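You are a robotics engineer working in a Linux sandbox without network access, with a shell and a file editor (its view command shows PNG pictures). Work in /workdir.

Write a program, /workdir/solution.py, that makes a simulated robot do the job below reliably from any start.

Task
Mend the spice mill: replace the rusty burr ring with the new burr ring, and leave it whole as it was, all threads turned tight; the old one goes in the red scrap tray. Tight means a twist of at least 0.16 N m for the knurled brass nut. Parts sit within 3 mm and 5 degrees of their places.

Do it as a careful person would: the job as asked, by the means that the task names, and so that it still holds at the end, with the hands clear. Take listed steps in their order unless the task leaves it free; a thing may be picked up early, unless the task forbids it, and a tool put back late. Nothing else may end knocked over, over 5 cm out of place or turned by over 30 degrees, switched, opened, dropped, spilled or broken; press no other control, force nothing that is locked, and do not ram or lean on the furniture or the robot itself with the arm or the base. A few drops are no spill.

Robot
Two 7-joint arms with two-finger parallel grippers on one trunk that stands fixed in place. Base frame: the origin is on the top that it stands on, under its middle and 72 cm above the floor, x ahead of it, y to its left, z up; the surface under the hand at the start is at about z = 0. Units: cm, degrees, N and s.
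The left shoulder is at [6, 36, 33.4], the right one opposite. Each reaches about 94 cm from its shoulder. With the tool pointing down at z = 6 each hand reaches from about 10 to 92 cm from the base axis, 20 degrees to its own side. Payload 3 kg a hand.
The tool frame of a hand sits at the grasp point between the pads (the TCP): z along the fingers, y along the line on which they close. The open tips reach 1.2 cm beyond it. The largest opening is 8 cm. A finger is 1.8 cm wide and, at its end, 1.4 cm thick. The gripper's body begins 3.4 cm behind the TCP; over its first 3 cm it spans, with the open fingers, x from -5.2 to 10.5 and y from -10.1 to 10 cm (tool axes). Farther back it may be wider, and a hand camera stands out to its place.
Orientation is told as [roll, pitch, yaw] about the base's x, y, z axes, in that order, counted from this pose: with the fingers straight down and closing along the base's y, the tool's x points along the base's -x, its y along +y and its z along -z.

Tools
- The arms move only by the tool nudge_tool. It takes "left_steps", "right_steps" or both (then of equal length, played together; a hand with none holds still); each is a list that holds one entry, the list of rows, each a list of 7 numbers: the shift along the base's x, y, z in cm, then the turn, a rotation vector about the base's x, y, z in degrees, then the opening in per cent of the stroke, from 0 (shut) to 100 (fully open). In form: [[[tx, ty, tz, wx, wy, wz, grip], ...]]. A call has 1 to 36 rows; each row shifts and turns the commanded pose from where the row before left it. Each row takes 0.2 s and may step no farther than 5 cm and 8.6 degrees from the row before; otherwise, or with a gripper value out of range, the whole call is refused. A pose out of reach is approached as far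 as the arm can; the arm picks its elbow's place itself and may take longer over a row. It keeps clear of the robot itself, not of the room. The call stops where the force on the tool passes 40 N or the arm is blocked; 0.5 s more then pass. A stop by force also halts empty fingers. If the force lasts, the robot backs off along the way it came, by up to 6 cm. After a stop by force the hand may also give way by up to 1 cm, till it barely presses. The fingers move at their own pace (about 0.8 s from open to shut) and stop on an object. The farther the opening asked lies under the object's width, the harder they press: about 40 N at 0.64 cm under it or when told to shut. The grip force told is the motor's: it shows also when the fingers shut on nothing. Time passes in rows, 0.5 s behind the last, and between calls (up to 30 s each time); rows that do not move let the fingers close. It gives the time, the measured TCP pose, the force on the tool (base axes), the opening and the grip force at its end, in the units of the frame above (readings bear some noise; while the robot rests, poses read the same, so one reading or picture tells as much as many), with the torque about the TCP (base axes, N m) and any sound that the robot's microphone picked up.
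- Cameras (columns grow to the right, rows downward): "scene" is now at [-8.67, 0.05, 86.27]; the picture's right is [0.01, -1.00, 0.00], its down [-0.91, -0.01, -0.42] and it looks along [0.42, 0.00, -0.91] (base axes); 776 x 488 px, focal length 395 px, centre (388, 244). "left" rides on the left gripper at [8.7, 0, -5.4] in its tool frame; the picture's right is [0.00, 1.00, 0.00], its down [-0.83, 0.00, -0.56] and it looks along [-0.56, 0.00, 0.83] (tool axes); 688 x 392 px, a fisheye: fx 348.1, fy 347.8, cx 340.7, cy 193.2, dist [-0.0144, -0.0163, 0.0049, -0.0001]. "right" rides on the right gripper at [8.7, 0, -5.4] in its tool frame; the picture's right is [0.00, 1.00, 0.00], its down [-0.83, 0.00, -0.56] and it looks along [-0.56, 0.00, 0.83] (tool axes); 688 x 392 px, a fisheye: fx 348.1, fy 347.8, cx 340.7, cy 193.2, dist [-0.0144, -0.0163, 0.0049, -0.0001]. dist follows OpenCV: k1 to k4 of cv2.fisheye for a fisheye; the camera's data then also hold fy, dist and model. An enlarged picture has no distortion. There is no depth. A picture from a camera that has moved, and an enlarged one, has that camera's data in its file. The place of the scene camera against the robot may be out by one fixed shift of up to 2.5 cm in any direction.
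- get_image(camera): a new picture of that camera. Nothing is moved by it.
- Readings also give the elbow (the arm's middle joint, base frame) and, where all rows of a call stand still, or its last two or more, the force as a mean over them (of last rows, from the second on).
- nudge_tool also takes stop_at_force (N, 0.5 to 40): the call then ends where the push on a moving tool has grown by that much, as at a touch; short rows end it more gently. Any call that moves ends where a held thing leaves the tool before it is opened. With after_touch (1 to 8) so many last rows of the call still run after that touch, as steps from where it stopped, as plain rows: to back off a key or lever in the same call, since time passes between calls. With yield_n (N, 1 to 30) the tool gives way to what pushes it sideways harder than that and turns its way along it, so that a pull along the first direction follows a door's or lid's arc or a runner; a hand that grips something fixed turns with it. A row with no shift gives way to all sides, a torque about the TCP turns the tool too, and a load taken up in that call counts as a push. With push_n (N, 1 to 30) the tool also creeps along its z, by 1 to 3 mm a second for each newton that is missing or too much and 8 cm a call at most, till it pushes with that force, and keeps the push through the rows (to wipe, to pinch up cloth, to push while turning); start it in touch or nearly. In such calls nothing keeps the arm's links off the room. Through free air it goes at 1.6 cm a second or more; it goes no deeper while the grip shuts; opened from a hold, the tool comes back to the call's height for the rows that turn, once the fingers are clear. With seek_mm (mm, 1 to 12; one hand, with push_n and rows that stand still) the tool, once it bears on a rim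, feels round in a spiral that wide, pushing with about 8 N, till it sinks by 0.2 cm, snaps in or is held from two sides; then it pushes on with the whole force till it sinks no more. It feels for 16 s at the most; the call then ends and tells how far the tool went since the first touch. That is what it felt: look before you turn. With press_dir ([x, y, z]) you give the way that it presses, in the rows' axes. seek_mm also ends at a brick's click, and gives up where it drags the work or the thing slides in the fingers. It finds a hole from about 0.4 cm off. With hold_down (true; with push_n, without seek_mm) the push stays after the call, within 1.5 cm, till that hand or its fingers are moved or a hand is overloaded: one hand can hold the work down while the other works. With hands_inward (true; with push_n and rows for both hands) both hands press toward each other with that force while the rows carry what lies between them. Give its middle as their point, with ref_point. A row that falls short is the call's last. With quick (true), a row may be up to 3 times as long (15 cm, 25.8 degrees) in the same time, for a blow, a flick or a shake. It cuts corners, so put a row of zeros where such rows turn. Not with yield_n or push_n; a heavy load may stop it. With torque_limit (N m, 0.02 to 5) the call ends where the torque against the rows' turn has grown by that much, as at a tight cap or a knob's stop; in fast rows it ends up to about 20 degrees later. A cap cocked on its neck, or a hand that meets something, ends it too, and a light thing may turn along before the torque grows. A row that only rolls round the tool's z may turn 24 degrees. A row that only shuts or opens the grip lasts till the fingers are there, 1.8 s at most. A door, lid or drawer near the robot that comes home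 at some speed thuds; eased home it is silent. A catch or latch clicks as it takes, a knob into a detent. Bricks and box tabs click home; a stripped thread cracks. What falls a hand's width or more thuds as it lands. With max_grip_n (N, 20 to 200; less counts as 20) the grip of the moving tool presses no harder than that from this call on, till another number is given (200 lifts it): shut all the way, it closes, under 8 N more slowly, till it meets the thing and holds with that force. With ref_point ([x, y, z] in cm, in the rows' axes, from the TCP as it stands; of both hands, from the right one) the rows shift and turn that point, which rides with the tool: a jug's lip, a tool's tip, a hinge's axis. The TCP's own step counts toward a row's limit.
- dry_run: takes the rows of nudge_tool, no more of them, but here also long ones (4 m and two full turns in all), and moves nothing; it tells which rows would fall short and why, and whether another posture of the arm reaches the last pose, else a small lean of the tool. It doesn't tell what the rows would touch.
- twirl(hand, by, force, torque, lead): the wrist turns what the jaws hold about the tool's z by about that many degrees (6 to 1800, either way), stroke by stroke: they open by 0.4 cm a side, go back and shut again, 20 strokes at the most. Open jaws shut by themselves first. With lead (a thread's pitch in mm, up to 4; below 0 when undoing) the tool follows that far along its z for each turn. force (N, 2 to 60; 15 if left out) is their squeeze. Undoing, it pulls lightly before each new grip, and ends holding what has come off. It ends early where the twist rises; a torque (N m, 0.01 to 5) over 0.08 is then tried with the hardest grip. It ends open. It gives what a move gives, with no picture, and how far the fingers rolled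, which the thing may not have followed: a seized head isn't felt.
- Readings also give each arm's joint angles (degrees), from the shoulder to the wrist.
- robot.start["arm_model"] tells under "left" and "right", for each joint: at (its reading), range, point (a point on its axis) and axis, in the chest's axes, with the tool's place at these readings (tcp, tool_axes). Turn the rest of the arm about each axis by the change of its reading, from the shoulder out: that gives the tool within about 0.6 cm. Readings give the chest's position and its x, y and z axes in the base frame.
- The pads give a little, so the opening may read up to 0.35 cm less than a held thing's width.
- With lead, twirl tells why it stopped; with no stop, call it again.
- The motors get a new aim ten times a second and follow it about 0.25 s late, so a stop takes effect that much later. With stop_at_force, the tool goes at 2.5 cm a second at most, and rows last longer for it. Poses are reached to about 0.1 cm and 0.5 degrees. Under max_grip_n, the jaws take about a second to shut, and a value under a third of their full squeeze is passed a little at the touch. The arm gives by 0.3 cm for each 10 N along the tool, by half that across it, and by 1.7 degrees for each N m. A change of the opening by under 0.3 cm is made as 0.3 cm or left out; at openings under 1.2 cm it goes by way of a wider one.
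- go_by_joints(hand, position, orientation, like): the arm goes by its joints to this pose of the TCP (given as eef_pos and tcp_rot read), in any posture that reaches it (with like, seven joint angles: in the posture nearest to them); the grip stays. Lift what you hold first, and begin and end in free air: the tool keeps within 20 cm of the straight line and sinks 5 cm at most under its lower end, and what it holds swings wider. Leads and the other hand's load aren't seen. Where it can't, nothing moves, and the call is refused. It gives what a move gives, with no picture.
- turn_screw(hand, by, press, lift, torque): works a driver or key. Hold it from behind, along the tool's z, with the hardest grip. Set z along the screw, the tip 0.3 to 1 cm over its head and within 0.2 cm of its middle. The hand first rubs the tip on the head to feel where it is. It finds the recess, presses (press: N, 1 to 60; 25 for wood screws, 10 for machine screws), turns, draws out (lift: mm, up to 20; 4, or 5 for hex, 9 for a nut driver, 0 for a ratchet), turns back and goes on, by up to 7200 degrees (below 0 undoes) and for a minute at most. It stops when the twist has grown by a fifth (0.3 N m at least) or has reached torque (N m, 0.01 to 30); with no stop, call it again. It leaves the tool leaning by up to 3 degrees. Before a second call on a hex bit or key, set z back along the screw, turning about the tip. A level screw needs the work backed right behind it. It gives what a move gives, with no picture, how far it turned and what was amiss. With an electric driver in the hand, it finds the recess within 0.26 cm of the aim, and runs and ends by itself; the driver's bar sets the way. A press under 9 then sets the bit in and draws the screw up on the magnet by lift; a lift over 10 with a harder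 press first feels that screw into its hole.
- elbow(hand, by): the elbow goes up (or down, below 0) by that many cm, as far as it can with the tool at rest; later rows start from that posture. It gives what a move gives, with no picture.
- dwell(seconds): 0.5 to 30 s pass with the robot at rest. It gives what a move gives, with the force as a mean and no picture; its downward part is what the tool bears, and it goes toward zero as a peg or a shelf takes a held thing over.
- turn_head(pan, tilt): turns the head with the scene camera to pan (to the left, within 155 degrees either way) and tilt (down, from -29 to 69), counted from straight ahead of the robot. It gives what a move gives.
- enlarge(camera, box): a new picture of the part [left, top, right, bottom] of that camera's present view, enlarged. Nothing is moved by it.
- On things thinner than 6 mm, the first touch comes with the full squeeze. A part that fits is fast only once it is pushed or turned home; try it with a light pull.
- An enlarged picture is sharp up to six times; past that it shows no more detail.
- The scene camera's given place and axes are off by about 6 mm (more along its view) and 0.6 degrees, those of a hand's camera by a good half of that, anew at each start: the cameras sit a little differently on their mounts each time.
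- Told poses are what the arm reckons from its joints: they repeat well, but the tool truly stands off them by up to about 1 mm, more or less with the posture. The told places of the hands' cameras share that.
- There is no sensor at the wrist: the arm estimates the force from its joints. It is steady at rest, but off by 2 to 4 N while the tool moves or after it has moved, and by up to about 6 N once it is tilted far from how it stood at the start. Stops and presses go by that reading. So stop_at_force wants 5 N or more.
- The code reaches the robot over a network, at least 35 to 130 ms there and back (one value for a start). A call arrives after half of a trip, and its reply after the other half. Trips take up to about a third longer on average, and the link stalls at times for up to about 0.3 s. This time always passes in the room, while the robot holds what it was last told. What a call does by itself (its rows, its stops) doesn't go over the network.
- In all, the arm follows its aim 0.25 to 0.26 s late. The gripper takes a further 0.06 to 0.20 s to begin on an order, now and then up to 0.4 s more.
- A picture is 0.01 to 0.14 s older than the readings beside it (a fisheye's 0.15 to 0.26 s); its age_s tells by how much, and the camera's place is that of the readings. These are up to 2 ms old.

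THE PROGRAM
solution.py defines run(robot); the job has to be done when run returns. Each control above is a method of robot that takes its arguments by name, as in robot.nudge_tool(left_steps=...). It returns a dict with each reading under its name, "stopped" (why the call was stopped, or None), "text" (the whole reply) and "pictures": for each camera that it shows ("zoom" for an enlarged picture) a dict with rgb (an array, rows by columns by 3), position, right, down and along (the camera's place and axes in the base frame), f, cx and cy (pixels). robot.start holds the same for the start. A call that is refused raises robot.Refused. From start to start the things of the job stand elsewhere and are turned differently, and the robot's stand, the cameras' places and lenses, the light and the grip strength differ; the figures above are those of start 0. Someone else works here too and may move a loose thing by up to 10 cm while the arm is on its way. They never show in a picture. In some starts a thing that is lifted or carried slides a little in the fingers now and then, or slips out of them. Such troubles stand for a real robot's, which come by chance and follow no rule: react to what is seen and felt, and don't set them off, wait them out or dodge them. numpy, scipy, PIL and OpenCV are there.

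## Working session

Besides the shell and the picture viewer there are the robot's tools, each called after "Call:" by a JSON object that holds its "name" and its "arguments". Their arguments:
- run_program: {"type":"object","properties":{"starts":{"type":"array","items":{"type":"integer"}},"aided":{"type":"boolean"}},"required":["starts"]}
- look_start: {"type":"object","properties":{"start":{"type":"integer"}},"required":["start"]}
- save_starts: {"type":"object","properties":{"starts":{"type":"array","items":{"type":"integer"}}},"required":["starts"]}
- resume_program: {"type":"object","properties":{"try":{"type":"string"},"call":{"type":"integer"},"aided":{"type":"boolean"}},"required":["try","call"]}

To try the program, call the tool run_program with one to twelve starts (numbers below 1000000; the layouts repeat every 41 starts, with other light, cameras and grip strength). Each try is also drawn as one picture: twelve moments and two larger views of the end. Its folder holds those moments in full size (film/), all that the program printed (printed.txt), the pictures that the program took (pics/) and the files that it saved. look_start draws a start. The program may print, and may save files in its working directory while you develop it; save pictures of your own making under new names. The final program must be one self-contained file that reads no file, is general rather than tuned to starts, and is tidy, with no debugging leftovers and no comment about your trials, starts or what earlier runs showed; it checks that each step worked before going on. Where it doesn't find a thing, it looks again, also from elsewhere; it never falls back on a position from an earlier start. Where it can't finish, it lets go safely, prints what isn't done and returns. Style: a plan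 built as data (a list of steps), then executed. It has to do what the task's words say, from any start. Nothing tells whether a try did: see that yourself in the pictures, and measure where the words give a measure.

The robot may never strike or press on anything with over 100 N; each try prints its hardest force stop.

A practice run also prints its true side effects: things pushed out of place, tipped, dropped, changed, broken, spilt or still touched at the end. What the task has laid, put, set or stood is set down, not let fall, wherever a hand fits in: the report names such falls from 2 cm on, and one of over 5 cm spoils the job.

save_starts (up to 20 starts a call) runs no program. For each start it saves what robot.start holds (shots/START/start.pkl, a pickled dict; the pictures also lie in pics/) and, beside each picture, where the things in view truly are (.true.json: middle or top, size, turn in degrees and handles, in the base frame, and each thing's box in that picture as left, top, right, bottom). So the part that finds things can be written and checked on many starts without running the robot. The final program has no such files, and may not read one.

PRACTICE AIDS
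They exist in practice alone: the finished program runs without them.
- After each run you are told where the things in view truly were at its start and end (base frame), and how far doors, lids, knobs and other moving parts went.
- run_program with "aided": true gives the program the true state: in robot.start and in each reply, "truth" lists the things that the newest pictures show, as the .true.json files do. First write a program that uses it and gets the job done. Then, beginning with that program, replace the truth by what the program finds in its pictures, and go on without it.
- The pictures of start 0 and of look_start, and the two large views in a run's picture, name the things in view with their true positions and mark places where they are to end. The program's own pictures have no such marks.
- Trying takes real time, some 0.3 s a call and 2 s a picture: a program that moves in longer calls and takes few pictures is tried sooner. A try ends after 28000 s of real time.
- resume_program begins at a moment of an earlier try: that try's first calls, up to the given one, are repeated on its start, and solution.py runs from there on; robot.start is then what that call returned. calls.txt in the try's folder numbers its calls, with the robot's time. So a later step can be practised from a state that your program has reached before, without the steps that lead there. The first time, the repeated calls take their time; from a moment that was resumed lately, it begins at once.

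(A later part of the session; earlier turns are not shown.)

```bash
cd /workdir; cat src/p2.py
```

```text
# -------------------------------------------------------------------- vision

class View:
    """A picture with its camera, which sits at `mount` on the tool that carries it.

    `blinds` are the (shape, pose) pairs that ride on the tool and stand in the picture.
    """

    EDGE = 0.035    # the slope of log brightness, per pixel, that counts as a clear edge

    def __init__(self, shot, tool=ORIGIN, mount=None, blinds=()):
        told = Pose(np.array(shot["position"], float),
                    np.column_stack([shot[key] for key in ("right", "down", "along")]))
        self.shot, self.tool, self.mount, self.blinds = shot, tool, mount or tool.inverse() @ told, blinds
        self.rgb = np.ascontiguousarray(shot["rgb"], np.uint8)
        self.size = np.array(self.rgb.shape[1::-1])
        self.tone = cv2.GaussianBlur(np.log(self.rgb.astype(np.float32) + 30), (0, 0), 1.0)
        self.maps = {}

    @property
    def eye(self):
        return self.tool.apply(self.mount.place)

    def project(self, points, mount=None):
        x, y, z = np.moveaxis((self.tool @ (mount or self.mount)).local(points), -1, 0)
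        scale = 1 / np.maximum(z, 1e-3)
        if self.shot.get("model") == "fisheye":
            radius = np.hypot(x, y) + 1e-9
            angle = np.minimum(np.arctan2(radius, z), 1.4)
            scale = angle * np.polyval([*self.shot["dist"][::-1], 1], angle ** 2) / radius
        return np.stack([self.shot["cx"] + self.shot["f"] * scale * x,
                         self.shot["cy"] + self.shot.get("fy", self.shot["f"]) * scale * y], -1)

    def shows(self, pixels, border=3):
        return ((pixels >= border) & (pixels < self.size - 1 - border)).all(-1)

    def pixels_per_cm(self, point):
        return self.shot["f"] / np.linalg.norm(point - self.eye)

    def pick(self, picture, pixels):
        """The values of a picture of this view's size at the nearest pixels."""
        column, row = np.moveaxis(np.clip(np.rint(pixels), 0, self.size - 1).astype(int), -1, 0)
        return picture[row, column]

    def hidden(self, points, things):
        """Which of the points lie behind one of the (shape, pose) pairs."""
        hidden = np.zeros(len(points), bool)
        for shape, pose in things:
            hidden |= shape.hides(pose.local(points), pose.local(self.eye))
        return hidden

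    def outline(self, shape, pose, others=()):
        """The shape's edge points in sight: in its own frame, as pixels, and their normals."""
        points, ways = shape.edges(pose.local(self.eye))
        world = pose.apply(points)
        pixels = self.project(world)
        along = self.project(world + 0.01 * ways @ pose.axes.T) - pixels
        length = np.linalg.norm(along, axis=1)
        seen = self.shows(pixels) & (length > 0.002 * self.pixels_per_cm(pose.place))
        seen &= ~self.hidden(world, [(shape, pose), *others, *(blind for blind in self.blinds if blind[0] is not shape)])
        return points[seen], pixels[seen], along[seen, ::-1] * [1, -1] / length[seen, None]

    def edges_near(self, pixels, normals, reach):
        """For each pixel: how far along its normal the likeliest edge lies, and how clear it is."""
        steps = np.arange(-int(reach) - 3, int(reach) + 4)
        profile = 0
        for aside in (-2, 0, 2):
            at = (pixels + aside * normals[:, ::-1] * [1, -1])[:, None] + steps[:, None] * normals[:, None]
            profile = profile + cv2.remap(self.tone, at.astype(np.float32), None, cv2.INTER_LINEAR,
                                          borderMode=cv2.BORDER_REPLICATE) / 3
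        slope = np.sqrt(((profile[:, 2:] - profile[:, :-2]) ** 2).mean(2)) / 2
        before, here, after = slope[:, :-2], slope[:, 1:-1], slope[:, 2:]
        clear = np.tanh(here / self.EDGE) ** 2 * (here >= before) * (here > after)
        best = np.arange(len(pixels)), np.argmax(clear * np.exp(-2 * (steps[2:-2] / reach) ** 2), 1)
        bend = np.minimum(before[best] - 2 * here[best] + after[best], -1e-6)
        offset = steps[2:-2][best[1]] + np.clip((before[best] - after[best]) / (2 * bend), -0.5, 0.5)
        return offset, clear[best]

    def edge_maps(self, slack):
        """For eight directions: how clear an edge lies within `slack` pixels of each pixel."""
        size = 2 * max(1, int(slack)) + 1
        if size not in self.maps:
            gx, gy = (cv2.Sobel(self.tone, cv2.CV_32F, *order, scale=1 / 8) for order in ((1, 0), (0, 1)))
            xx, xy, yy = (cv2.GaussianBlur(t.mean(2), (0, 0), 1.0) for t in (gx * gx, gx * gy, gy * gy))
            maps = []
            for angle in np.arange(8) * np.pi / 8:
                c, s = np.cos(angle), np.sin(angle)
                across = np.maximum(c * c * xx + 2 * c * s * xy + s * s * yy, 0)
                sharp = np.sqrt(across) - 2 * np.sqrt(np.maximum(xx + yy - across, 0))
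                clear = np.tanh(np.maximum(sharp, 0) / self.EDGE).astype(np.float32)
                maps.append(cv2.dilate(clear, np.ones((size, size), np.uint8)))
            self.maps[size] = np.stack(maps, -1)
        return self.maps[size]


def direction_bins(normals):
    return np.rint(np.arctan2(normals[:, 1], normals[:, 0]) * 8 / np.pi).astype(int) % 8


def match(view, shape, pose, others=()):
    """The share of the shape's edges that the picture bears out; little, if little of it is in sight."""
    _, pixels, normals = view.outline(shape, pose, others)
    if len(pixels) < 8:
        return 0.0
    least = len(shape.edges(pose.local(view.eye))[0]) / 4
    slack = max(1.2, 0.04 * view.pixels_per_cm(pose.place))
    offset, clear = view.edges_near(pixels, normals, 2 * slack)
    return float(np.sum(clear * np.exp(-0.5 * (offset / slack) ** 2)) / max(len(pixels), least))


def search(view, shape, pose, radius, rise=0.0, taken=()):
    """The likeliest (score, pose) pairs of a shape that is shifted level by up to `radius`, upright by `rise`.

    It is not looked for in or behind the (shape, pose) pairs in `taken`.
    """
    step = max(0.08, radius / 60)
    maps = view.edge_maps(0.6 * step * view.pixels_per_cm(pose.place))
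    points, _, normals = view.outline(shape, pose)
    if len(points) < 20:
        return []
    keep = np.linspace(0, len(points) - 1, min(len(points), 120)).astype(int)
    span = np.arange(-radius, radius + step / 2, step)
    shifts = lattice(span, span, np.arange(-rise, rise + step / 2, step))
    score, directions = np.zeros(len(shifts)), direction_bins(normals[keep])
    weights = np.bincount(directions)[directions] ** -0.5       # one long edge alone is not to count for much
    for point, direction, weight in zip(pose.apply(points[keep]), directions, weights / weights.sum()):
        pixels = view.project(point + shifts)
        score += view.pick(maps[..., direction], pixels) * view.shows(pixels) * weight
    score = gaussian_filter(score.reshape(len(span), len(span), -1), 0.7).ravel()
    score[view.hidden(pose.apply(shape.ball()[0]) + shifts, taken)] = 0
    found = []
    for _ in range(3 + int(radius / 3)):
        shift = shifts[np.argmax(score)]
        found.append((score.max(), pose.shifted(shift)))
        score[np.linalg.norm(shifts - shift, axis=1) < 4 * step] = 0
    return [lead for lead in found if lead[0] > 0]


def search_yaw(view, shape, pose, span, others=()):
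    """The pose, turned about its axis by up to `span`, that suits the straight edges best."""
    turns = np.arange(-span, span + 1, 2.0)
    poses = [Pose(pose.place, pose.axes @ spin(by)) for by in turns]
    maps = view.edge_maps(0.04 * view.pixels_per_cm(pose.place))
    scores = []
    for turned in poses:
        _, pixels, normals = view.outline(shape.unround(), turned, others)
        bins = direction_bins(normals)
        scores.append(view.pick(maps, pixels)[np.arange(len(bins)), bins].sum() / (len(bins) + 10))
    return poses[int(np.argmax(np.convolve(scores, [1, 2, 1], "same") * np.where(np.abs(turns) < 9, 1.1, 1)))]


def fit(views, shape, pose, doubt, others=(), mount_doubt=(0,) * 6, reach=0.2):
    """Draws a shape onto the edges of the pictures and returns its pose and the camera's mount.

    `doubt` tells how far the given pose may be out in x, y, z and in its turns about them,
    `mount_doubt` the same for the camera; what has no doubt stays as it is.
    """
    doubts = np.array([*doubt, *mount_doubt], float)
    free = np.flatnonzero(doubts)
    first_mount = views[0].mount
    pivot = pose.apply(UP * (shape.rims[0][1] if shape.rims else 0))

    def unpack(values):
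        change = np.zeros(12)
        change[free] = values * doubts[free]
        rotation = turn(change[3:6])
        place = pivot + change[:3] + rotation @ (pose.place - pivot)
        return Pose(place, rotation @ pose.axes), first_mount @ Pose(change[6:9], turn(change[9:]))

    def misses(values):
        moved, mount = unpack(values)
        return np.concatenate([((view.project(moved.apply(points), mount) - goals) * normals).sum(1)
                               for view, points, goals, normals in pairs])

    values = np.zeros(len(free))
    for window in np.geomspace(reach, 0.06, 7):
        moved, mount = unpack(values)
        pairs, weights, widths = [], [], []
        for view in views:
            view.mount = mount
            points, pixels, normals = view.outline(shape, moved, others)
            if len(points) < 20:
                continue
            scale = view.pixels_per_cm(pivot)
            width = max(2.5, window * scale)
            offset, clear = view.edges_near(pixels, normals, width)
            pairs.append((view, points, pixels + offset[:, None] * normals, normals))
            weights.append(clear * 30 / len(points) / max(0.4, 0.015 * scale) ** 2)
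            widths.append(np.full(len(points), 0.4 * width))
        if not pairs:
            break
        weights, widths = np.concatenate(weights), np.concatenate(widths)
        for _ in range(3):
            miss = misses(values)
            slopes = np.column_stack([(misses(values + 0.01 * unit) - miss) / 0.01 for unit in np.eye(len(free))])
            weighted = slopes.T * (weights / (1 + (miss / widths) ** 2) ** 2)
            values = values - np.linalg.solve(weighted @ slopes + np.eye(len(free)), weighted @ miss + values)
    return unpack(values)


def mount_from_fingers(view):
    """Where a hand's camera sits, as told by the fingers in its picture."""
    shape = view.blinds[0][0]
    poses = [fit([view], shape, pose, (0.3, 0.3, 0.3, 0, 0, 0), reach=0.12)[0]
             for _, pose in search(view, shape, view.tool, 1.2, rise=1.2)]
    quality, seen = best_of((match(view, shape, pose), pose) for pose in poses)
    return seen.inverse() @ view.tool @ view.mount if quality > 0.4 else view.mount


def locate(view, shape, guess, radius, yaw_span=0, others=(), taken=(), rise=0.0):
    """How well the picture shows an upright shape near the guess, and its pose; `others` may hide it."""
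    def turned(pose):
        pose = search_yaw(view, shape, pose, yaw_span, others)
        return fit([view], shape, pose, (0.2, 0.2, 0.1, 0, 0, 3), others, reach=0.12)[0]

    plain = shape.round()
    poses = [fit([view], plain, pose, (0.3, 0.3, 0.1 + rise / 4, 0, 0, 0), others, reach=0.25)[0]
             for _, pose in search(view, plain, guess, radius, rise, taken)]
    results = [(match(view, plain, pose, others), pose) for pose in poses]
    if yaw_span:
        poses = [turned(pose) for quality, pose in results if quality > 0.6 * best_of(results)[0]]
        results = [(match(view, shape, pose, others), pose) for pose in poses]
    return best_of(results)


def locate_tipped(view, shape, rest, place, radius, others=(), taken=()):
    """The likeliest (match, pose) pairs of a shape that rests otherwise than upright, turned any way."""
    yaws = range(0, 360, 10) if shape.lines or rest.lean < 179 else [0]
    leads = [lead for yaw in yaws for lead in search(view, shape, Pose(place, spin(yaw)) @ rest, radius, 0, taken)]
    doubt = (0.3, 0.3, 0.1, 3, 3, 6) if shape.lines else (0.3, 0.3, 0.1, 0, 0, 6 * (len(yaws) > 1))
    poses = []
    for _, pose in sorted(leads, key=lambda lead: -lead[0]):
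        if len(poses) < 4 + radius and sum(apart(pose, other) < 2.5 for other in poses) < 4:
            poses.append(pose)
    poses = [fit([view], shape, pose, doubt, others, reach=0.3)[0] for pose in poses]
    return [(match(view, shape, pose, others), pose) for pose in poses]


def evidence(view, shape, pose, others=()):
    """By how many edge points the picture speaks for a pose rather than against it."""
    return (match(view, shape, pose, others) - 0.3) * len(view.outline(shape, pose, others)[0]) if pose else -np.inf


# ------------------------------------------------- the table, seen from above

CELL = 0.5
MAP_X, MAP_Y = np.arange(-50, 120, CELL), np.arange(-125, 115, CELL)
MAP = lattice(MAP_X, MAP_Y, [0.0]).reshape(len(MAP_X), len(MAP_Y), 3)
UNSEEN, OTHER, WOOD, GREEN, RED = range(5)
TRAY_HALF, TRAY_HEIGHT, TRAY_FLOOR = np.array([5.5, 6.5]), 2.5, 0.4
LEAFLET_HALF, LEAFLET_HEIGHT = np.array([21.0, 9.65]), 26.5


def colours(view):
    """Sorts the pixels by colour, judged against the table's wood in the same picture."""
    red, green, blue = np.moveaxis(view.tone, -1, 0)
    warmth, redness = red - blue, red - green
    likely = (warmth > 0.3) & (warmth < 1.1) & (redness > 0.05) & (redness < 0.5 * warmth)
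    if likely.mean() < 0.02:
        return np.full(red.shape, OTHER)
    warmth, redness = warmth - np.median(warmth[likely]), redness - np.median(redness[likely])
    return np.select([(warmth > -0.26) & (warmth < 0.35) & (np.abs(redness) < 0.17),
                      (redness < -0.33) & (green > blue - 0.03), (redness > 0.35) & (redness > warmth)],
                     [WOOD, GREEN, RED], OTHER)


class Overhead:
    """The colours of one picture, laid out on level maps."""

    def __init__(self, view):
        self.view, self.colours, self.levels = view, colours(view), {}

    def at(self, z):
        if z not in self.levels:
            view, points = self.view, MAP + UP * z
            pixels = view.project(points)
            seen = view.shows(pixels)
            seen[seen] = ~view.hidden(points[seen], view.blinds)
            self.levels[z] = np.where(seen, view.pick(self.colours, pixels), UNSEEN)
        return self.levels[z]


def share(layer, points):
    """For each cell of a map: its mean over the points, counted from that cell."""
    cells = np.rint(points[:, :2] / CELL).astype(int)
    middle = np.abs(cells).max()
    kernel = np.zeros((2 * middle + 1,) * 2, np.float32)
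    np.add.at(kernel, tuple((cells + middle).T), 1 / len(cells))
    return cv2.filter2D(layer.astype(np.float32), -1, kernel, borderType=cv2.BORDER_CONSTANT)


def annulus(inner, outer):
    return np.vstack([circle(radius) for radius in np.linspace(inner, outer, 4)])


def frame(half):
    """Points along a rectangle."""
    run = np.linspace(-1, 1, 15)
    return np.vstack([lattice(run, [-1, 1], [0]), lattice([-1, 1], run, [0])]) * [*half, 0]


def peak(score):
    """The best score of a map and its place."""
    cell = np.unravel_index(np.argmax(score), score.shape)
    return float(score[cell]), MAP[cell]


def bare_table(overheads):
    """The cells in which some picture shows the table's wood."""
    wood = np.any([overhead.at(0) == WOOD for overhead in overheads], 0).astype(np.uint8)
    wood = cv2.morphologyEx(cv2.medianBlur(wood, 3), cv2.MORPH_OPEN, np.ones((5, 5)))
    _, labels, stats, _ = cv2.connectedComponentsWithStats(wood)
    return (wood > 0) & (stats[labels, cv2.CC_STAT_AREA] * CELL ** 2 > 300)


def table_sides(bare):
    """The table's four sides as (outward direction, distance from the origin), nearest first."""
    corners = cv2.boxPoints(cv2.minAreaRect(MAP[bare][:, :2].astype(np.float32)))
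    outward = (corners + np.roll(corners, 1, 0)) / 2 - corners.mean(0)
    outward /= np.linalg.norm(outward, axis=1)[:, None]
    return sorted(((np.array([*way, 0.0]), float(way @ corner)) for way, corner in zip(outward, corners)),
                  key=lambda side: side[1])


def spot_leaflet(overheads, bare, inside):
    """The leaflet stands like a tent: no picture shows wood through it, some show wood at its foot."""
    heights = (1.0, 9.0, 17.0, 25.0)
    solid = [~np.any([overhead.at(z) == WOOD for overhead in overheads], 0) for z in heights]
    length, depth = LEAFLET_HALF
    run = np.linspace(0.7 - length, length - 0.7, 30)
    foot = np.vstack([lattice(run, [-depth - 1.2], [0]), lattice([-length - 1.5, length + 1.5], np.linspace(-depth, 0, 8), [0])])
    results = []
    for yaw in np.arange(-180, 1, 3.0):
        score = share(bare, foot @ spin(yaw).T)
        for z, layer in zip(heights, solid):
            face = lattice(run, [0.5 - depth * (1 - z / LEAFLET_HEIGHT)], [0])
            score += share(layer & inside, face @ spin(yaw).T) * (0.7 if z == heights[0] else 0.1)
        value, place = peak(score)
        results.append((value, Pose(place, spin(yaw))))
    value, pose = best_of(results)
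    return pose if value > 1.5 else None


def spot_tray(overhead):
    """How well the picture shows the red tray, and its pose."""
    layer, results = overhead.at(TRAY_HEIGHT - 0.5), []
    red = (layer == RED).astype(float) - (layer == WOOD)
    for yaw in np.arange(-90, 90, 5.0):
        within = np.vstack([frame(TRAY_HALF - 0.6), frame(TRAY_HALF / 2)]) @ spin(yaw).T
        score = share(red, within) - 0.7 * share(red, frame(TRAY_HALF + 1.2) @ spin(yaw).T)
        value, place = peak(score * (share(layer == RED, within) > 0.15) / 1.7)
        results.append((value, Pose(place, spin(yaw))))
    return best_of(results)


def spot_mill(overhead, bare):
    """For each cell: how much it looks like the mill's green foot on the wood."""
    return share(overhead.at(1) == GREEN, annulus(4.2, 5.6)) * share(bare, annulus(7.5, 9))


def spot_ring(overhead, inside):
    """For each cell: how much it looks like a grey hoop with a darker middle, on the wood."""
    view, top = overhead.view, 2.2
    likely = inside & (share(overhead.at(top) == WOOD, annulus(3.0, 4.0)) > 0.5)
    middles, hoop, core = MAP[likely] + UP * top, 0, 0
    for way in circle(1, count=12):
        inner, rim, outer = (view.pick(view.tone, view.project(middles + r * way)) for r in (0.8, 1.85, 3.0))
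        core += np.tanh((rim[:, 2] - inner[:, 2]) / 0.15) / 12
        hoop += np.tanh((outer[:, 0] - outer[:, 2] - rim[:, 0] + rim[:, 2]) / 0.15) / 12
    score = np.zeros(likely.shape)
    score[likely] = np.maximum(core, 0) * np.maximum(hoop, 0)
    return score
```

```bash
cd /workdir; cat src/p3.py src/p4.py
```

```text
# ------------------------------------------------------- the arms in the room

LIFT = 10.0     # a hand comes straight down on its goal from this far above it
HAND = Shape(tubes=[(0, 4.5, -14, -9.5)],
             boxes=[((-0.9, -4.8, -3.4), (0.9, 4.8, 1.2)), ((-2, -10.2, -10), (2, 10.2, -3.4)),
                    ((-2, -8.5, -13), (2, 8.5, -11)), ((-5.2, -1.6, -8), (-3.2, 1.6, -4.5)),
                    ((4.5, -0.5, -8.7), (6.5, 0.5, -6.7)), ((7.6, -1.5, -7.8), (10.6, 1.5, -4.7))])
TABLE = Shape(boxes=[((-300, -300, -5), (300, 300, 0))]), ORIGIN
WALL = Shape(boxes=[((0, -300, 0), (50, 300, 200))])
ARM_BASE = Shape(tubes=[(0, 6.5, 0, 39)], boxes=[((-15.5, -9.5, 0), (3, 9.5, 2)), ((-15, -7, 0), (0, 7, 14))])
MAST = [(Shape(tubes=[(0, 4.7, 0, 5), (0, 4, 5, 9)],
               boxes=[((-3, -2.5, 9), (7.2, 2.5, 11)), ((-10, -3.2, 9), (-3, 3.2, 12.5))]), ORIGIN),
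        (Shape(tubes=[(0, 2.2, 0, 70), (0, 8, 70, 82)]), Pose(UP * 11, turn([0, -7, 0])))]
TRAY = Shape(boxes=[((*-TRAY_HALF, 0), (*TRAY_HALF, TRAY_HEIGHT))])
LEAFLET = Shape(boxes=[((-LEAFLET_HALF[0] - 1, -depth - 1, 0), (LEAFLET_HALF[0] + 1, depth + 1, top))
                       for depth, top in zip(np.linspace(1, 0.2, 5) * LEAFLET_HALF[1],
                                             np.linspace(0.2, 1, 5) * LEAFLET_HEIGHT)])


def clearance(room, points, radii=0.0):
    """For each set of points: its least distance from the (shape, pose) pairs of the room."""
    return (np.min([shape.distance(pose.local(points)) for shape, pose in room], 0) - radii).min(-1)


def least_height(axes):
    """How high above the table the TCP stays so that a hand with these axes does not touch it."""
    return 0.15 - (axes[..., 2, :] @ HAND.cloud().T).min(-1)


def crowding(gap, comfortable, least):
    """A cost that grows as a gap narrows and is endless below its least."""
    return np.where(gap < least, np.inf, 4 * np.clip(1 - gap / comfortable, 0, 1) ** 2)


class Arm:
    """The kinematics of one arm, for many postures at once, and its ways through a room."""

    RADII = np.array([7.0, 7.0, 6.5, 6.5, 7.0, 7.0, 6.5, 6.5, 6.0, 6.0, 6.0, 6.0, 5.5, 5.0])
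    INBOARD = 4     # so many of the balls ride next to the arm's own base

    def __init__(self, start, side):
        model, chest = start["arm_model"][side], np.array(start["chest position"])
        self.told, (self.low, self.high) = np.array(model["at"]), np.transpose(model["range"])
        self.pivots = model["point"] + chest
        self.axes = model["axis"] / np.linalg.norm(model["axis"], axis=1)[:, None]
        self.tcp = Pose(model["tcp"] + chest, np.transpose(model["tool_axes"]))
        self.base = ARM_BASE, Pose(self.pivots[0] * [1, 1, 0])
        self.chance = np.random.default_rng(0)

    def bearing(self, place):
        """The first joint's angle that faces a place."""
        x, y = np.moveaxis(place[..., :2] - self.pivots[0, :2], -1, 0)
        return np.degrees(np.arctan2(y, x)) * self.axes[0, 2]

    def forward(self, joints):
        """The TCP's places and axes, and each joint's pivots and axes."""
        rotation, shift = np.tile(np.eye(3), (len(joints), 1, 1)), np.zeros((len(joints), 3))
        pivots, axes = [], []
        for pivot, axis, angles in zip(self.pivots, self.axes, (joints - self.told).T):
            pivots.append(rotation @ pivot + shift)
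            axes.append(rotation @ axis)
            rotation = rotation @ turn(angles[:, None] * axis)
            shift = pivots[-1] - rotation @ pivot
        return rotation @ self.tcp.place + shift, rotation @ self.tcp.axes, np.stack(pivots, 1), np.stack(axes, 1)

    def tool(self, joints):
        return Pose(*(rows[0] for rows in self.forward(joints[None])[:2]))

    def solve(self, places, axes, joints, rounds=45, centring=0.3):
        """The postures next to the given ones that reach the poses, and the ease with which they do."""
        middle, half = (self.high + self.low) / 2, (self.high - self.low) / 2
        for left in range(rounds, 0, -1):
            tcp, tcp_axes, pivots, hinges = self.forward(joints)
            miss = np.hstack([(places - tcp) / 30, Rotation.from_matrix(axes @ tcp_axes.mT).as_rotvec()])[..., None]
            slopes = np.concatenate([np.cross(hinges, tcp[:, None] - pivots) / 30, hinges], 2).mT
            drift = -centring * (left > 8) * ((joints - middle) / half)[..., None] ** 5
            step = (drift + slopes.mT @ np.linalg.solve(slopes @ slopes.mT + 1e-3 * np.eye(6), miss - slopes @ drift))[..., 0]
            step *= 0.4 / np.maximum(np.abs(step).max(1, keepdims=True), 0.4)
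            joints = joints + np.degrees(step)
            joints[:, :6] = np.clip(joints[:, :6], self.low[:6] + 1, self.high[:6] - 1)
            joints[:, 6] = middle[6] + wrap(joints[:, 6] - middle[6])
        return joints, np.linalg.svd(slopes, compute_uv=False)[:, -1] * (np.abs(miss).max((1, 2)) < 2e-3)

    def balls(self, joints):
        """The middles of the balls that enclose the arm."""
        _, _, pivots, axes = self.forward(joints)
        shoulder, _, upper, elbow, wrist, _, flange = np.moveaxis(pivots, 1, 0)
        _, across_shoulder, _, across_elbow, forearm, across_wrist, roll = np.moveaxis(axes, 1, 0)
        along = forearm * ((elbow - wrist) * forearm).sum(1, keepdims=True)
        head = flange + roll * ((wrist - flange) * roll).sum(1, keepdims=True)
        return np.stack([shoulder + 6 * across_shoulder, shoulder - 6 * across_shoulder,
                         0.6 * shoulder + 0.4 * upper, 0.25 * shoulder + 0.75 * upper,
                         elbow + 4.5 * across_elbow, elbow - 4.5 * across_elbow, wrist + 0.85 * along,
                         wrist + 0.6 * along, wrist + 0.3 * along + 5 * across_wrist,
                         wrist + 0.3 * along - 5 * across_wrist, wrist + 5 * across_wrist,
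                         wrist - 5 * across_wrist, head, (head + flange) / 2], 1)

    def obstacle(self, joints):
        """This arm as something that the other one keeps clear of."""
        drums = [(Shape(tubes=[(0, r, -r, r)]), Pose(middle)) for middle, r in zip(self.balls(joints[None])[0], self.RADII)]
        return [self.base, *drums, (HAND, self.tool(joints))]

    def link_clearance(self, joints, room):
        balls = self.balls(joints)
        return np.minimum(clearance(room, balls, self.RADII),
                          clearance([self.base], balls[:, self.INBOARD:], self.RADII[self.INBOARD:]))

    def landings(self, goals, room, near, bulk):
        """For each goal of the TCP: the cost of coming down on it, and the best posture above it.

        The arm keeps clear of `room` and `near`; the hand, whose points are `bulk`, of `room` only.
        """
        rows = np.array([np.r_[goal.place, goal.axes.ravel()] for goal in goals])
        _, distinct, back = np.unique(rows.round(3), axis=0, return_index=True, return_inverse=True)
        places, axes = rows[distinct, :3], rows[distinct, 3:].reshape(-1, 3, 3)
        points = places[:, None] + bulk @ axes.mT
        costs = crowding(np.min([clearance([*room, self.base], points + UP * z) for z in (0, LIFT / 2, LIFT)], 0), 4, 0.3)
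        costs[places[:, 2] < least_height(axes) - 0.35] = np.inf
        postures, free = np.zeros((len(places), 7)), np.flatnonzero(np.isfinite(costs))
        if not len(free):
            return costs[back], postures[back]
        seeds = lattice([0], [40], np.linspace(-90, 90, 11), [125], [-90, 0, 90], [55], [-45])
        which = np.repeat(free, len(seeds))
        joints = np.tile(seeds, (len(free), 1))
        joints[:, 0] = self.bearing(places[which]) - joints[:, 2]
        low = self.solve(places[which], axes[which], joints)
        high = self.solve(places[which] + UP * LIFT, axes[which], low[0], 12, 0)
        total = 0
        for joints, ease in (low, high):
            margin = np.minimum(joints - self.low, self.high - joints).min(1)
            total = total + (crowding(self.link_clearance(joints, room + near), 8, 1.5) + crowding(margin, 35, 7)
                             + crowding(ease, 0.3, 0.08) + (joints[:, 2] / 70) ** 2 + (joints[:, 4] / 150) ** 2) / 2
        best = np.argmin(total.reshape(len(free), -1), 1) + len(seeds) * np.arange(len(free))
        costs[free] += total[best]
        postures[free] = high[0][best]
        return costs[back], postures[back]

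    def passable(self, start, end, room, bulk):
        """Whether the joints may go straight from one posture to the other."""
        joints = np.linspace(start, end, 4 + int(np.abs(end - start).max() / 4))
        places, axes, _, _ = self.forward(joints)
        gap = np.minimum(self.link_clearance(joints, room),
                         clearance([*room, self.base], places[:, None] + bulk @ axes.mT))
        gone = np.concatenate([[0], np.cumsum(np.linalg.norm(np.diff(places, axis=0), axis=1))])
        needed = np.minimum(4, np.minimum(gap[0] + 0.1 * gone, gap[-1] + 0.1 * (gone[-1] - gone)))
        return bool((gap >= 0.7 * needed - 0.1).all())

    def route(self, start, end, room, bulk):
        """The postures by way of which the arm gets from start to end without touching anything."""
        ends = np.array([start, end] * 3)
        places, axes, _, _ = self.forward(ends)
        lifted, _ = self.solve(places + np.repeat([6, 14, 24], 2)[:, None] * UP, axes, ends, 15, 0)
        bearings = [*self.bearing(places[:2]), (start[0] + end[0]) / 2]
        high = np.vstack([lattice(bearings, [lean], [0], [bend], [0], [90], [start[6], end[6]])
                          for lean, bend in ((-35, 125), (-10, 95), (10, 70))])
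        strays = lifted[4:].mean(0) + self.chance.normal(0, 30, (40, 7))
        nodes = np.vstack([start, end, np.clip(np.vstack([lifted, high, strays]), self.low + 8, self.high - 8)])
        lengths = np.linalg.norm((nodes[:, None] - nodes) * [1, 1, 1, 1, 0.5, 0.5, 0.3], axis=2) + 20
        ups = self.forward(nodes)[1][:, 2]
        lengths += 600 * (1 - (ups @ ups[:2].T).max(1))     # a hand that keeps its slant keeps its load
        cleared = set()
        while True:
            _, before = dijkstra(lengths, indices=0, return_predecessors=True)
            if before[1] < 0:
                raise OutOfReach("the arm has no clear way")
            path = [1]
            while path[0]:
                path.insert(0, before[path[0]])
            for a, b in zip(path, path[1:]):
                if (a, b) not in cleared and not self.passable(nodes[a], nodes[b], room, bulk):
                    lengths[a, b] = np.inf
                    break
                cleared.add((a, b))
            else:
                return nodes[path[1:]]

# ---------------------------------------------------------- cameras and hands

STROKE = 8.0    # the jaws' widest opening
PLAY = 1.9      # by this much they open wider than a part
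TOUCH = 7.0     # the push at which a feeling move ends
TILTS = -28, 45     # so far a hand may lean either way with its fingers down on the table


def righting_tilt(hold):
    """The hand's tilt at which a part that it holds so is upright."""
    return np.degrees(np.arctan2(hold.axes[0, 2], -hold.axes[2, 2]))


class Link:
    """The robot and its latest readings."""

    def __init__(self, robot):
        self.robot, self.readings = robot, dict(robot.start)

    def call(self, control, **arguments):
        arguments = {key: np.asarray(value).tolist() for key, value in arguments.items()}
        try:
            reply = getattr(self.robot, control)(**arguments)
        except self.robot.Refused as refusal:
            raise OutOfReach(f"{control} was refused: {refusal}") from refusal
        self.readings.update(reply)
        return reply


class Camera:
    """The scene camera, and what the hands' cameras share with it."""

    pose, mount = ORIGIN, None

    def __init__(self, link, name):
        self.link, self.name = link, name
        self.latest = View(link.readings["pictures"][name], self.pose)

    def blinds(self):
        return []

    def picture(self):
        self.link.call("dwell", seconds=0.5)
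        shot = self.link.call("get_image", camera=self.name)["pictures"][self.name]
        self.latest = View(shot, self.pose, self.mount, self.blinds())
        return self.latest

    def close_up(self, point, radius):
        """An enlarged picture of what lies within that radius of a point."""
        whole = View(self.latest.shot, self.pose, self.mount)
        half = np.clip(radius * whole.pixels_per_cm(point), 45, whole.size.min() / 2 - 1)
        middle = np.clip(whole.project(point), half, whole.size - half)
        self.link.call("dwell", seconds=0.5)
        reply = self.link.call("enlarge", camera=self.name, box=np.r_[middle - half, middle + half].astype(int))
        return View(reply["pictures"]["zoom"], self.pose, self.mount, self.blinds())


class Hand(Camera):
    """A gripper with its arm, its camera and the part that it holds."""

    def __init__(self, link, name):
        super().__init__(link, name)
        self.arm, self.mount, self.opening = Arm(link.readings, name), self.latest.mount, self.gap
        self.home = np.array([self.arm.bearing(self.pose.place), -20, 0, 75, 0, 147, 0])
        self.load = self.hold = None    # the part held, and its pose in the tool's frame
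        self.grip = None                # how it was taken, as long as it still sits so
        self.width = 0.0                # of the load between the jaws
        self.hover = None               # the height from which the hand has come down

    def reading(self, name):
        return np.array(self.link.readings[f"{self.name}_{name}"], float)

    @property
    def pose(self):
        return Pose(self.reading("eef_pos"),
                    Rotation.from_euler("xyz", self.reading("tcp_rot"), degrees=True).as_matrix() @ TOOL_DOWN)

    @property
    def joints(self):
        return self.reading("joint angles")

    @property
    def gap(self):
        return float(self.reading("finger_gap"))

    @property
    def at_home(self):
        return np.abs(self.joints - self.home).max() < 8

    @property
    def held(self):
        """The pose of the load."""
        return self.pose @ self.hold

    def blinds(self):
        return [(fingers(self.gap), self.pose)] + ([(self.load.shape, self.held)] if self.load else [])

    def bulk(self):
        """Points on the hand and its load, in the tool's frame."""
        return np.vstack([HAND.cloud(), self.hold.apply(self.load.shape.cloud())]) if self.load else HAND.cloud()

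    def stance(self):
        """The pose in which the load can be set down at the origin: upright, or as nearly so as the hand may lean."""
        tilt = righting_tilt(self.hold)
        if TILTS[0] - 5 < tilt < TILTS[1] + 13:
            return ORIGIN
        tool = Pose(np.zeros(3), tool_axes(0, np.clip(tilt, *TILTS)))
        return tool.raised(max(least_height(tool.axes), -tool.apply(self.bulk())[:, 2].min())) @ self.hold

    def check_load(self):
        if self.load and self.gap < self.width - 0.6:
            part, self.load = self.load, None
            part.go_astray(self.held)
            raise Setback(f"the {part.name} has slipped out of the fingers")

    def do(self, control, **arguments):
        """Runs a control and returns why it stopped, if it did."""
        self.check_load()
        stopped = self.link.call(control, **arguments)["stopped"]
        self.check_load()
        return stopped or ""

    def rows(self, step, count, **options):
        rows = [[*step, 100 * self.opening / STROKE]] * count
        return self.do("nudge_tool", **{f"{self.name}_steps": [rows]}, **options)

    def jaws(self, opening):
        self.opening = min(opening, STROKE)
        self.rows(np.zeros(6), 1)

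    def release(self):
        self.check_load()
        self.load = None
        self.jaws(self.width + PLAY)

    def move(self, goal, pace=2.0, **options):
        """Takes the TCP straight to the goal, by `pace` cm a row, and returns why it stopped, if it did."""
        here = self.pose
        step = np.r_[goal.place - here.place, Rotation.from_matrix(goal.axes @ here.axes.T).as_rotvec(degrees=True)]
        count = min(36, 1 + int(max(np.linalg.norm(step[:3]) / pace, np.linalg.norm(step[3:]) / 4)))
        return self.rows(step / count, count, **options)

    def feel(self, goal, pace=0.5):
        """Moves towards the goal and tells whether something was in the way."""
        return bool(self.move(goal, pace, stop_at_force=TOUCH))

    def rise(self):
        """Goes straight back up to the height from which the hand came down."""
        if self.hover is not None:
            missing = self.hover - self.pose.place[2]
            if missing > 0.5 and self.move(self.pose.raised(missing), 1.5):
                raise Setback("the hand is held back on its way up")

    def swing(self, posture, goal=None):
        """Goes straight to a posture by the joints; `goal` is the TCP's exact pose there."""
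        self.hover = None
        for joints, pose in self.legs(posture, goal, 70):
            angles = Rotation.from_matrix(pose.axes @ TOOL_DOWN).as_euler("xyz", degrees=True)
            try:
                stopped = self.do("go_by_joints", hand=self.name, position=pose.place, orientation=angles, like=joints)
            except OutOfReach:
                stopped = self.glide(joints, pose)
            if stopped:
                raise OutOfReach(f"the {self.name} arm was stopped: {stopped}")

    def glide(self, posture, goal):
        """Follows the way of a swing with the TCP, which the robot allows closer to its own body."""
        for _, pose in self.legs(posture, goal, 15):
            stopped = self.move(pose, 3.0)
            if stopped or np.linalg.norm(self.pose.place - pose.place) > 1 or twist(self.pose, pose) > 5:
                return stopped or "it falls short"
        return ""

    def legs(self, posture, goal, stride):
        """The postures and poses on the way to a posture, at most `stride` degrees apart."""
        count = 1 + int(np.abs((posture - self.joints) * [1, 1, 1, 1, 1, 1, 0.25]).max() / stride)
        legs = [(joints, self.arm.tool(joints)) for joints in np.linspace(self.joints, posture, count + 1)[1:]]
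        return [*legs[:-1], (posture, goal or legs[-1][1])]
```

```bash
cd /workdir; sed -n 1,360p src/p5.py
```

```text
# ------------------------------------------------------------------ the parts

@dataclass(eq=False)
class Grip(Pose):
    """A pose of the TCP in a part's frame, and the part's width between the jaws."""
    width: float = 0.0


def grips(width, height, tilts, yaws, aside=0.0):
    """Grips at that height on a part that stands upright, or as low as the table lets the hand."""
    return [Grip(np.array([aside, 0, max(height, least_height(tool_axes(0, tilt)))]), tool_axes(yaw, tilt), width)
            for tilt in tilts for yaw in yaws]


def rest(shape, tipped_by):
    """The pose of a shape that is tipped by this rotation vector and lies on the table, over the origin."""
    axes = turn(tipped_by)
    return Pose(np.r_[-(axes @ shape.ball()[0])[:2], -(shape.cloud() @ axes[2]).min()], axes)


@dataclass(eq=False)
class Part:
    name: str
    shape: Shape
    level: float            # the height of its foot in the mill
    entry: float            # how far above that level its close fit begins
    grips: list             # those that suit the work on the mill
    handles: list           # more grips, good for carrying only
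    waist: Grip             # where it is taken when it has tipped over
    tips: tuple = ([0, 90, 0], [0, 180, 0])     # the ways in which it may tip over
    marks: tuple = ()       # more rims, which tell its two ends apart
    period: int = 0         # the turn after which it looks the same; 0 if it is round
    thread: float = 0.0     # how far above its level it sinks no more without being turned
    pose: Pose = None       # where it stands; in the mill's frame while it is on the mill
    on_mill: bool = False
    fitted: bool = False    # it is home in the mill, and tight if it has a thread
    astray: bool = False
    trail: list = field(default_factory=list)   # where it went missing, then the false leads

    @property
    def tipped(self):
        return self.pose.lean > 25

    def seats(self):
        """The poses, in the mill's frame, in which it belongs there."""
        return [Pose(UP * self.level, spin(yaw)) for yaw in range(0, 360, self.period or 360)]

    def go_astray(self, pose):
        self.astray = True
        self.trail.append(pose)

    def righting_grips(self):
        """Grips on the tipped part, and for each the degrees by which the wrist cannot set it upright."""
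        axis, waist, choices = self.pose.axes[:, 2], self.pose.apply(self.waist.place), []
        for yaw in heading(axis) + np.arange(0, 360, 30 if axis[2] < -0.95 else 180):
            for tilt in np.linspace(*TILTS, 5):
                axes = tool_axes(yaw, tilt)
                place = waist - axes[:, 2] * max(0.4, 0.7 * self.waist.width - 3)
                tool = self.pose.inverse() @ Pose(place, axes).raised(max(0, least_height(axes) - place[2]))
                choices.append(Grip(tool.place, tool.axes, self.waist.width))
        tilts = np.array([righting_tilt(grip.inverse()) for grip in choices])
        return choices, np.abs(tilts - np.clip(tilts, *TILTS))


def make_parts():
    around, fine, slants = np.arange(0, 360, 30), np.arange(7.5, 360, 15), [-28, -14, 0, 22, 45, 55]
    across = np.arange(-24, 25, 12)
    # The shaft stands too tall for a hand that comes from above, so a ring is taken at a slant,
    # with one of its lugs in the camera's sight.
    ring = dict(shape=RING, level=9.0, entry=1.0, period=180,
                grips=grips(4.12, 2.5, [45], lattice([90, 270], np.arange(-37.5, 38, 15)).sum(1)),
                handles=grips(4.12, 2.4, slants, fine), waist=Grip(UP * 1.2, width=4.12))
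    parts = [Part("new ring", **ring), Part("rusty ring", **ring),
             Part("hopper", HOPPER, 9.0, 1.0, grips(5.73, 5.3, [0], around),
                  grips(5.73, 5.0, [-30, 0, 30, 55], around), Grip(UP * 2.65, width=5.73),
                  marks=((2.56, 0), (2.88, 0), (2.93, 0.65), (1.65, 2.27), (1.65, 2.58), (2.56, 3.54), (2.95, 4.8))),
             Part("crank", CRANK, 14.8, 1.4, grips(2.52, 1.4, [0], across),
                  grips(2.52, 1.5, slants, [*across, *across + 180]) + grips(2.2, 2.9, slants, around, 7.55),
                  Grip(np.array([7.55, 0, 2.5]), width=2.2), tips=([82, 0, 0], [-82, 0, 0]), period=360),
             Part("nut", NUT, 16.2, 1.2, grips(2.62, 1.4, [0], around),
                  grips(2.62, 1.4, slants, fine), Grip(UP * 0.95, width=2.62),
                  marks=((0.4, 0), (0.87, 0), (0.87, 0.4)), thread=0.55)]
    for part in parts[1:]:
        part.pose, part.on_mill, part.fitted = part.seats()[0], True, True
    return {part.name: part for part in parts}


# -------------------------------------------------------------------- the job

FAINT = 0.28        # the share of its edges at which a thing counts as seen just where it is known to be,
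SURE = 0.42         # near where it is expected,
CERTAIN = 0.5       # and anywhere else
AWKWARD = 3.5       # the cost of a posture above which a part is better handed on
PITCH_MM = 1.0      # of the nut's thread
THREAD_TURNS = 5    # the nut takes more than these to come down on the crank
TIGHT = 0.26        # N m; well above the 0.16 asked for, well below what strips the thread
ATTEMPTS = 8


class Job:
    """What is known about the things on the table, and the steps of the work."""

    def __init__(self, robot):
        self.link = Link(robot)
        self.scene = Camera(self.link, "scene")
        self.hands = [Hand(self.link, name) for name in ("left", "right")]
        self.body = [*MAST, *(hand.arm.base for hand in self.hands)]
        self.parts = make_parts()
        self.mill = self.tray = self.leaflet = None
        self.bare, self.walls = np.zeros(MAP.shape[:2], bool), []
        self.worker = None      # the hand that has measured the mill where it now stands
        self.barred = []        # (hand, posture) pairs that could not be reached
        self.outlook = 0        # how often the cameras have been given other places

    # ---- what stands where

    def mill_shape(self):
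        shape = MILL
        for part in self.parts.values():
            if part.on_mill and part.shape is not RING:
                shape = shape.topped(part.shape, part.pose.place[2])
        return shape

    def where(self, part):
        return self.mill @ part.pose if part.on_mill else part.pose

    def holder(self, part):
        return next((hand for hand in self.hands if hand.load is part), None)

    def other(self, hand):
        return next(other for other in self.hands if other is not hand)

    def in_tray(self, pose):
        return bool(self.tray) and (np.abs(self.tray.local(pose.place)[:2]) < TRAY_HALF - 1.5).all()

    def standing(self, pose):
        """The pose of a part that stands there, on the table or in the tray."""
        return Pose.upright(*pose.place[:2], TRAY_FLOOR * self.in_tray(pose), pose.yaw)

    def things(self, *left_out):
        """The (shape, pose) pairs of all that stands on the table, but for those named."""
        things = {name: (part.shape, part.pose) for name, part in self.parts.items()
                  if not (part.on_mill or part.astray or self.holder(part))}
        things.update(mill=(self.mill_shape(), self.mill), tray=(TRAY, self.tray), leaflet=(LEAFLET, self.leaflet))
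        return [thing for name, thing in things.items() if thing[1] and name not in left_out]

    def fixtures(self, hand):
        return [*MAST, *self.walls, *self.other(hand).arm.obstacle(self.other(hand).home)]

    # ---- ways

    def landings(self, hand, goals, site):
        """The costs and postures of coming down on the goals; the hand may come close to the thing named as site."""
        costs, postures = hand.arm.landings(goals, self.fixtures(hand) + self.things(site),
                                            [TABLE, *self.things()], hand.bulk())
        for barred_hand, posture in self.barred:
            costs[np.abs(postures - posture).max(1) < 12] += 20 * (barred_hand is hand)
        return costs, postures

    def grip_costs(self, hand, poses, choices, site):
        """For each pose of a part (rows) and each grip (columns): the cost of having the hand there."""
        goals = [pose @ grip for pose in poses for grip in choices]
        return self.landings(hand, goals, site)[0].reshape(len(poses), -1)

    def pick_costs(self, hand, part, choices):
        return self.grip_costs(hand, [self.where(part)], choices, "mill" if part.on_mill else part.name)[0]

    def seat_costs(self, hand, part):
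        return self.grip_costs(hand, [self.mill @ seat for seat in part.seats()], part.grips, "mill").min(0)

    def tray_places(self):
        return [self.tray @ Pose(UP * TRAY_FLOOR, spin(yaw)) for yaw in range(0, 360, 15)]

    def tray_costs(self, hand, choices):
        return self.grip_costs(hand, self.tray_places(), choices, "tray").min(0)

    def travel(self, hand, posture, goal=None):
        hand.rise()
        *stops, last = hand.arm.route(hand.joints, posture, [TABLE, *self.fixtures(hand), *self.things()], hand.bulk())
        for stop in stops:
            hand.swing(stop)
        hand.swing(last, goal)

    def go_home(self, hand):
        if not hand.at_home:
            self.travel(hand, hand.home)

    def approach(self, hand, goals, site, onward=0):
        """Takes the hand above the handiest of the goals and returns that one's index; `onward` adds to their costs."""
        self.go_home(self.other(hand))
        for _ in range(3):
            costs, postures = self.landings(hand, goals, site)
            costs = costs + onward + np.abs(postures - hand.joints).max(1) / 200
            best = int(np.argmin(costs))
            if np.isinf(costs[best]):
                break
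            try:
                self.travel(hand, postures[best], goals[best].raised(LIFT))
            except OutOfReach as trouble:
                print(f"Trying another posture: {trouble}")
                self.barred.append((hand, postures[best]))
            else:
                hand.hover = hand.pose.place[2]
                return best
        raise OutOfReach(f"the {hand.name} hand cannot get at the {site}")

    # ---- looking

    def cameras_aloft(self):
        """All cameras, with the hands' ones high above the table."""
        for hand in self.hands:
            self.go_home(hand)
        return [*self.hands, self.scene]

    def look_elsewhere(self, missing):
        """Gives all cameras another outlook for the next try."""
        self.outlook += 1
        away = (-1) ** (self.outlook + 1)
        self.link.call("turn_head", pan=8 * away * self.outlook, tilt=62)
        self.scene.picture()
        for hand in self.hands:
            hand.home = hand.home + away * np.array([-25, 8, 0, 0, 0, -8, 0])
        raise Setback(f"the {missing} is not in sight")

    def outlooks(self, place):
        """Sets of pictures, each with the place that it is aimed at, that show ever more round a place."""
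        yield [(hand.picture(), place) for hand in self.hands if not hand.at_home]
        for aims in ([place], place + circle(22, count=6)):
            yield [(camera.close_up(aim + UP * 4, 18), aim) for camera in self.cameras_aloft() for aim in aims]

    def hunt(self, name, last, look, enough=CERTAIN):
        """Looks round the last pose of a thing till `look`, given a picture and its aim, is sure enough."""
        for outlook in self.outlooks(last.place * [1, 1, 0]):
            quality, pose = best_of(look(view, aim) for view, aim in outlook)
            if quality > enough:
                return pose
        return self.look_elsewhere(name)

    def confirm(self, shape, leads, yaw_span):
        """The pose of a shape, from close-ups of the places in which the cameras seem to show it."""
        for camera, (score, place) in leads:
            if score > 0.2:
                quality, pose = locate(camera.close_up(place + shape.ball()[0], 12), shape, Pose(place), 3.5, yaw_span)
                if quality > SURE:
                    return self.standing(pose)
        return None

    def identify(self, view, part, place, radius, taken=()):
        """How well the picture shows a part near a place, upright or tipped over, and its pose."""
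        others = [*self.things(part.name, "tray"), *(piece for piece in self.body if clearance([piece], view.eye[None]))]
        floor, taken = self.standing(Pose(place)).place, [*others, *taken]
        shape = part.shape if part.shape.limbs else replace(part.shape.round(), rims=[*part.shape.rims, *part.marks])
        found = [locate(view, part.shape, Pose(floor), radius, part.period / 2, others, taken)]
        for tip in part.tips:
            found += locate_tipped(view, shape, rest(shape, tip), floor, radius, others, taken)
        return max(found, key=lambda result: evidence(view, shape, result[1], others))

    def resting(self, part, seen):
        """The pose of a part that was seen so, brought down on the table or the tray."""
        if seen.lean < 25:
            return self.standing(seen)
        return seen.raised(self.standing(seen).place[2] - seen.apply(part.shape.cloud())[:, 2].min())

    def recover(self, part):
        """Finds a part that has dropped or been moved: on the table, or caught on the mill's shaft."""
        last, false_leads = part.trail[0], [(part.shape, pose) for pose in part.trail[1:]]
        perch = Pose.upright(*self.mill.place[:2], part.level + part.entry / 2, last.yaw)

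        def look(view, aim):
            found = [self.identify(view, part, aim, 15, false_leads)]
            if apart(last, self.mill) < 4 and last.place[2] > part.level - 1:
                found.append(locate(view, part.shape, perch, 0.8, part.period / 2, [(MILL, self.mill)], rise=1.0))
            return best_of(found)

        pose = self.hunt(part.name, last, look)
        part.astray, part.on_mill = False, pose.place[2] > part.level - 1
        part.pose = self.mill.inverse() @ pose if part.on_mill else self.resting(part, pose)

    def sight(self, hand, part):
        """Measures a part that rests under the hand, off the mill."""
        believed, (middle, radius) = part.pose, part.shape.ball()
        view = hand.close_up(believed.apply(middle), radius + 2.5)
        if part.trail or believed.lean > 1:
            quality, seen = self.identify(view, part, believed.apply(middle), 2 + radius)
        else:
            quality, seen = locate(view, part.shape, believed, 3, part.period / 2, self.things(part.name, "tray"))
        if quality < SURE:
            part.go_astray(believed)
            raise Setback(f"the {part.name} is not where it was")
        part.pose, part.trail = self.resting(part, seen), []
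        if not part.tipped:
            part.pose.axes = spin(believed.yaw + (wrap(seen.yaw - believed.yaw, part.period) if part.period else 0))

    def sight_mill(self, hand, yaw_span=0):
        """The pose of the mill under the hand; if it is gone from there, it is looked for and the step begun anew."""
        shape = self.mill_shape()
        quality, seen = locate(hand.close_up(self.mill.apply(UP * 8), 10), shape, self.mill, 3, yaw_span)
        if quality < (FAINT if quality and apart(seen, self.mill) < 0.35 else SURE):
            self.worker = None
            self.mill = self.standing(self.hunt(
                "mill", self.mill, lambda view, aim: locate(view, shape, Pose(aim, self.mill.axes), 13), SURE))
            raise Setback("the mill is not where it was")
        return self.standing(seen)

    def check_mill(self, hand):
        """Makes sure that the mill still stands as it was measured; its crank tells best how it is turned."""
        seen = self.sight_mill(hand, 180 * self.parts["crank"].fitted * (not hand.load))
        if apart(seen, self.mill) > 0.35 or twist(seen, self.mill) > 6:
            self.mill, self.worker = seen, None
            raise Setback("the mill has been moved")

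    def check_hold(self, hand):
        """Measures how the load sits in the fingers."""
        part = hand.load
        view, yaw = hand.close_up(hand.pose.place, hand.width / 2 + 1.3), 8 * bool(part.period)
        hand.check_load()
        level, _ = fit([view], part.shape, hand.held, (0.3, 0.3, 0.15, 0, 0, yaw), reach=0.35)
        leaning, _ = fit([view], part.shape, level, (0.2, 0.2, 0.15, 5, 5, yaw), reach=0.2)
        seen = leaning if (level.inverse() @ leaning).lean > 2.5 else level
        clear = match(view, part.shape, seen) > FAINT
        if clear:
            hand.hold = hand.pose.inverse() @ seen
        if hand.grip:
            slide = hand.hold @ hand.grip
            if not clear or np.linalg.norm(slide.place) > 0.6 or slide.lean > 12:
                hand.grip = None
                raise Setback(f"the {part.name} has slid in the fingers")

    def gauge(self, hand):
        """Fits the mill and the hand camera's mount to pictures from all round."""
        shape = self.mill_shape()
        self.approach(hand, [self.mill @ Pose(UP * 15, tool_axes(yaw)) for yaw in range(0, 360, 15)], "mill")
        self.mill = self.sight_mill(hand, 180 if self.parts["crank"].fitted else 60)
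        place, posture, room = hand.pose.place, hand.joints, self.fixtures(hand) + self.things("mill")

        def rolled(roll):
            joints = np.r_[posture[:6], roll]
            return joints, Pose(place, tool_axes(hand.arm.tool(joints).yaw))

        def limit(way):
            roll, middle = posture[6], (hand.arm.low[6] + hand.arm.high[6]) / 2
            while (abs(roll + way - middle) < max(125, abs(roll - middle))
                   and clearance(room, rolled(roll + way)[1].apply(hand.bulk())) > 2.5):
                roll += way
            return roll

        views = []
        for roll in np.linspace(*sorted(map(limit, (-10, 10)), key=lambda roll: abs(roll - posture[6])), 4):
            hand.swing(*rolled(roll))
            views.append(hand.close_up(self.mill.apply(UP * 11), 8))
        sightings = [locate(view, shape, self.mill, 1.2)[1] or self.mill for view in views]
        self.mill = self.standing(Pose(np.mean([pose.place for pose in sightings], 0), self.mill.axes))
        for reach in (0.4, 0.1):
            self.mill, mount = fit(views, shape, self.mill, (1, 1, 0, 0, 0, 3), (), (0.2,) * 3 + (0.4,) * 3, reach)
        if min(match(view, shape, self.mill) for view in views) < SURE:
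            raise Setback("the mill does not look as it should")
        hand.mount = mount

    # ---- handling
```

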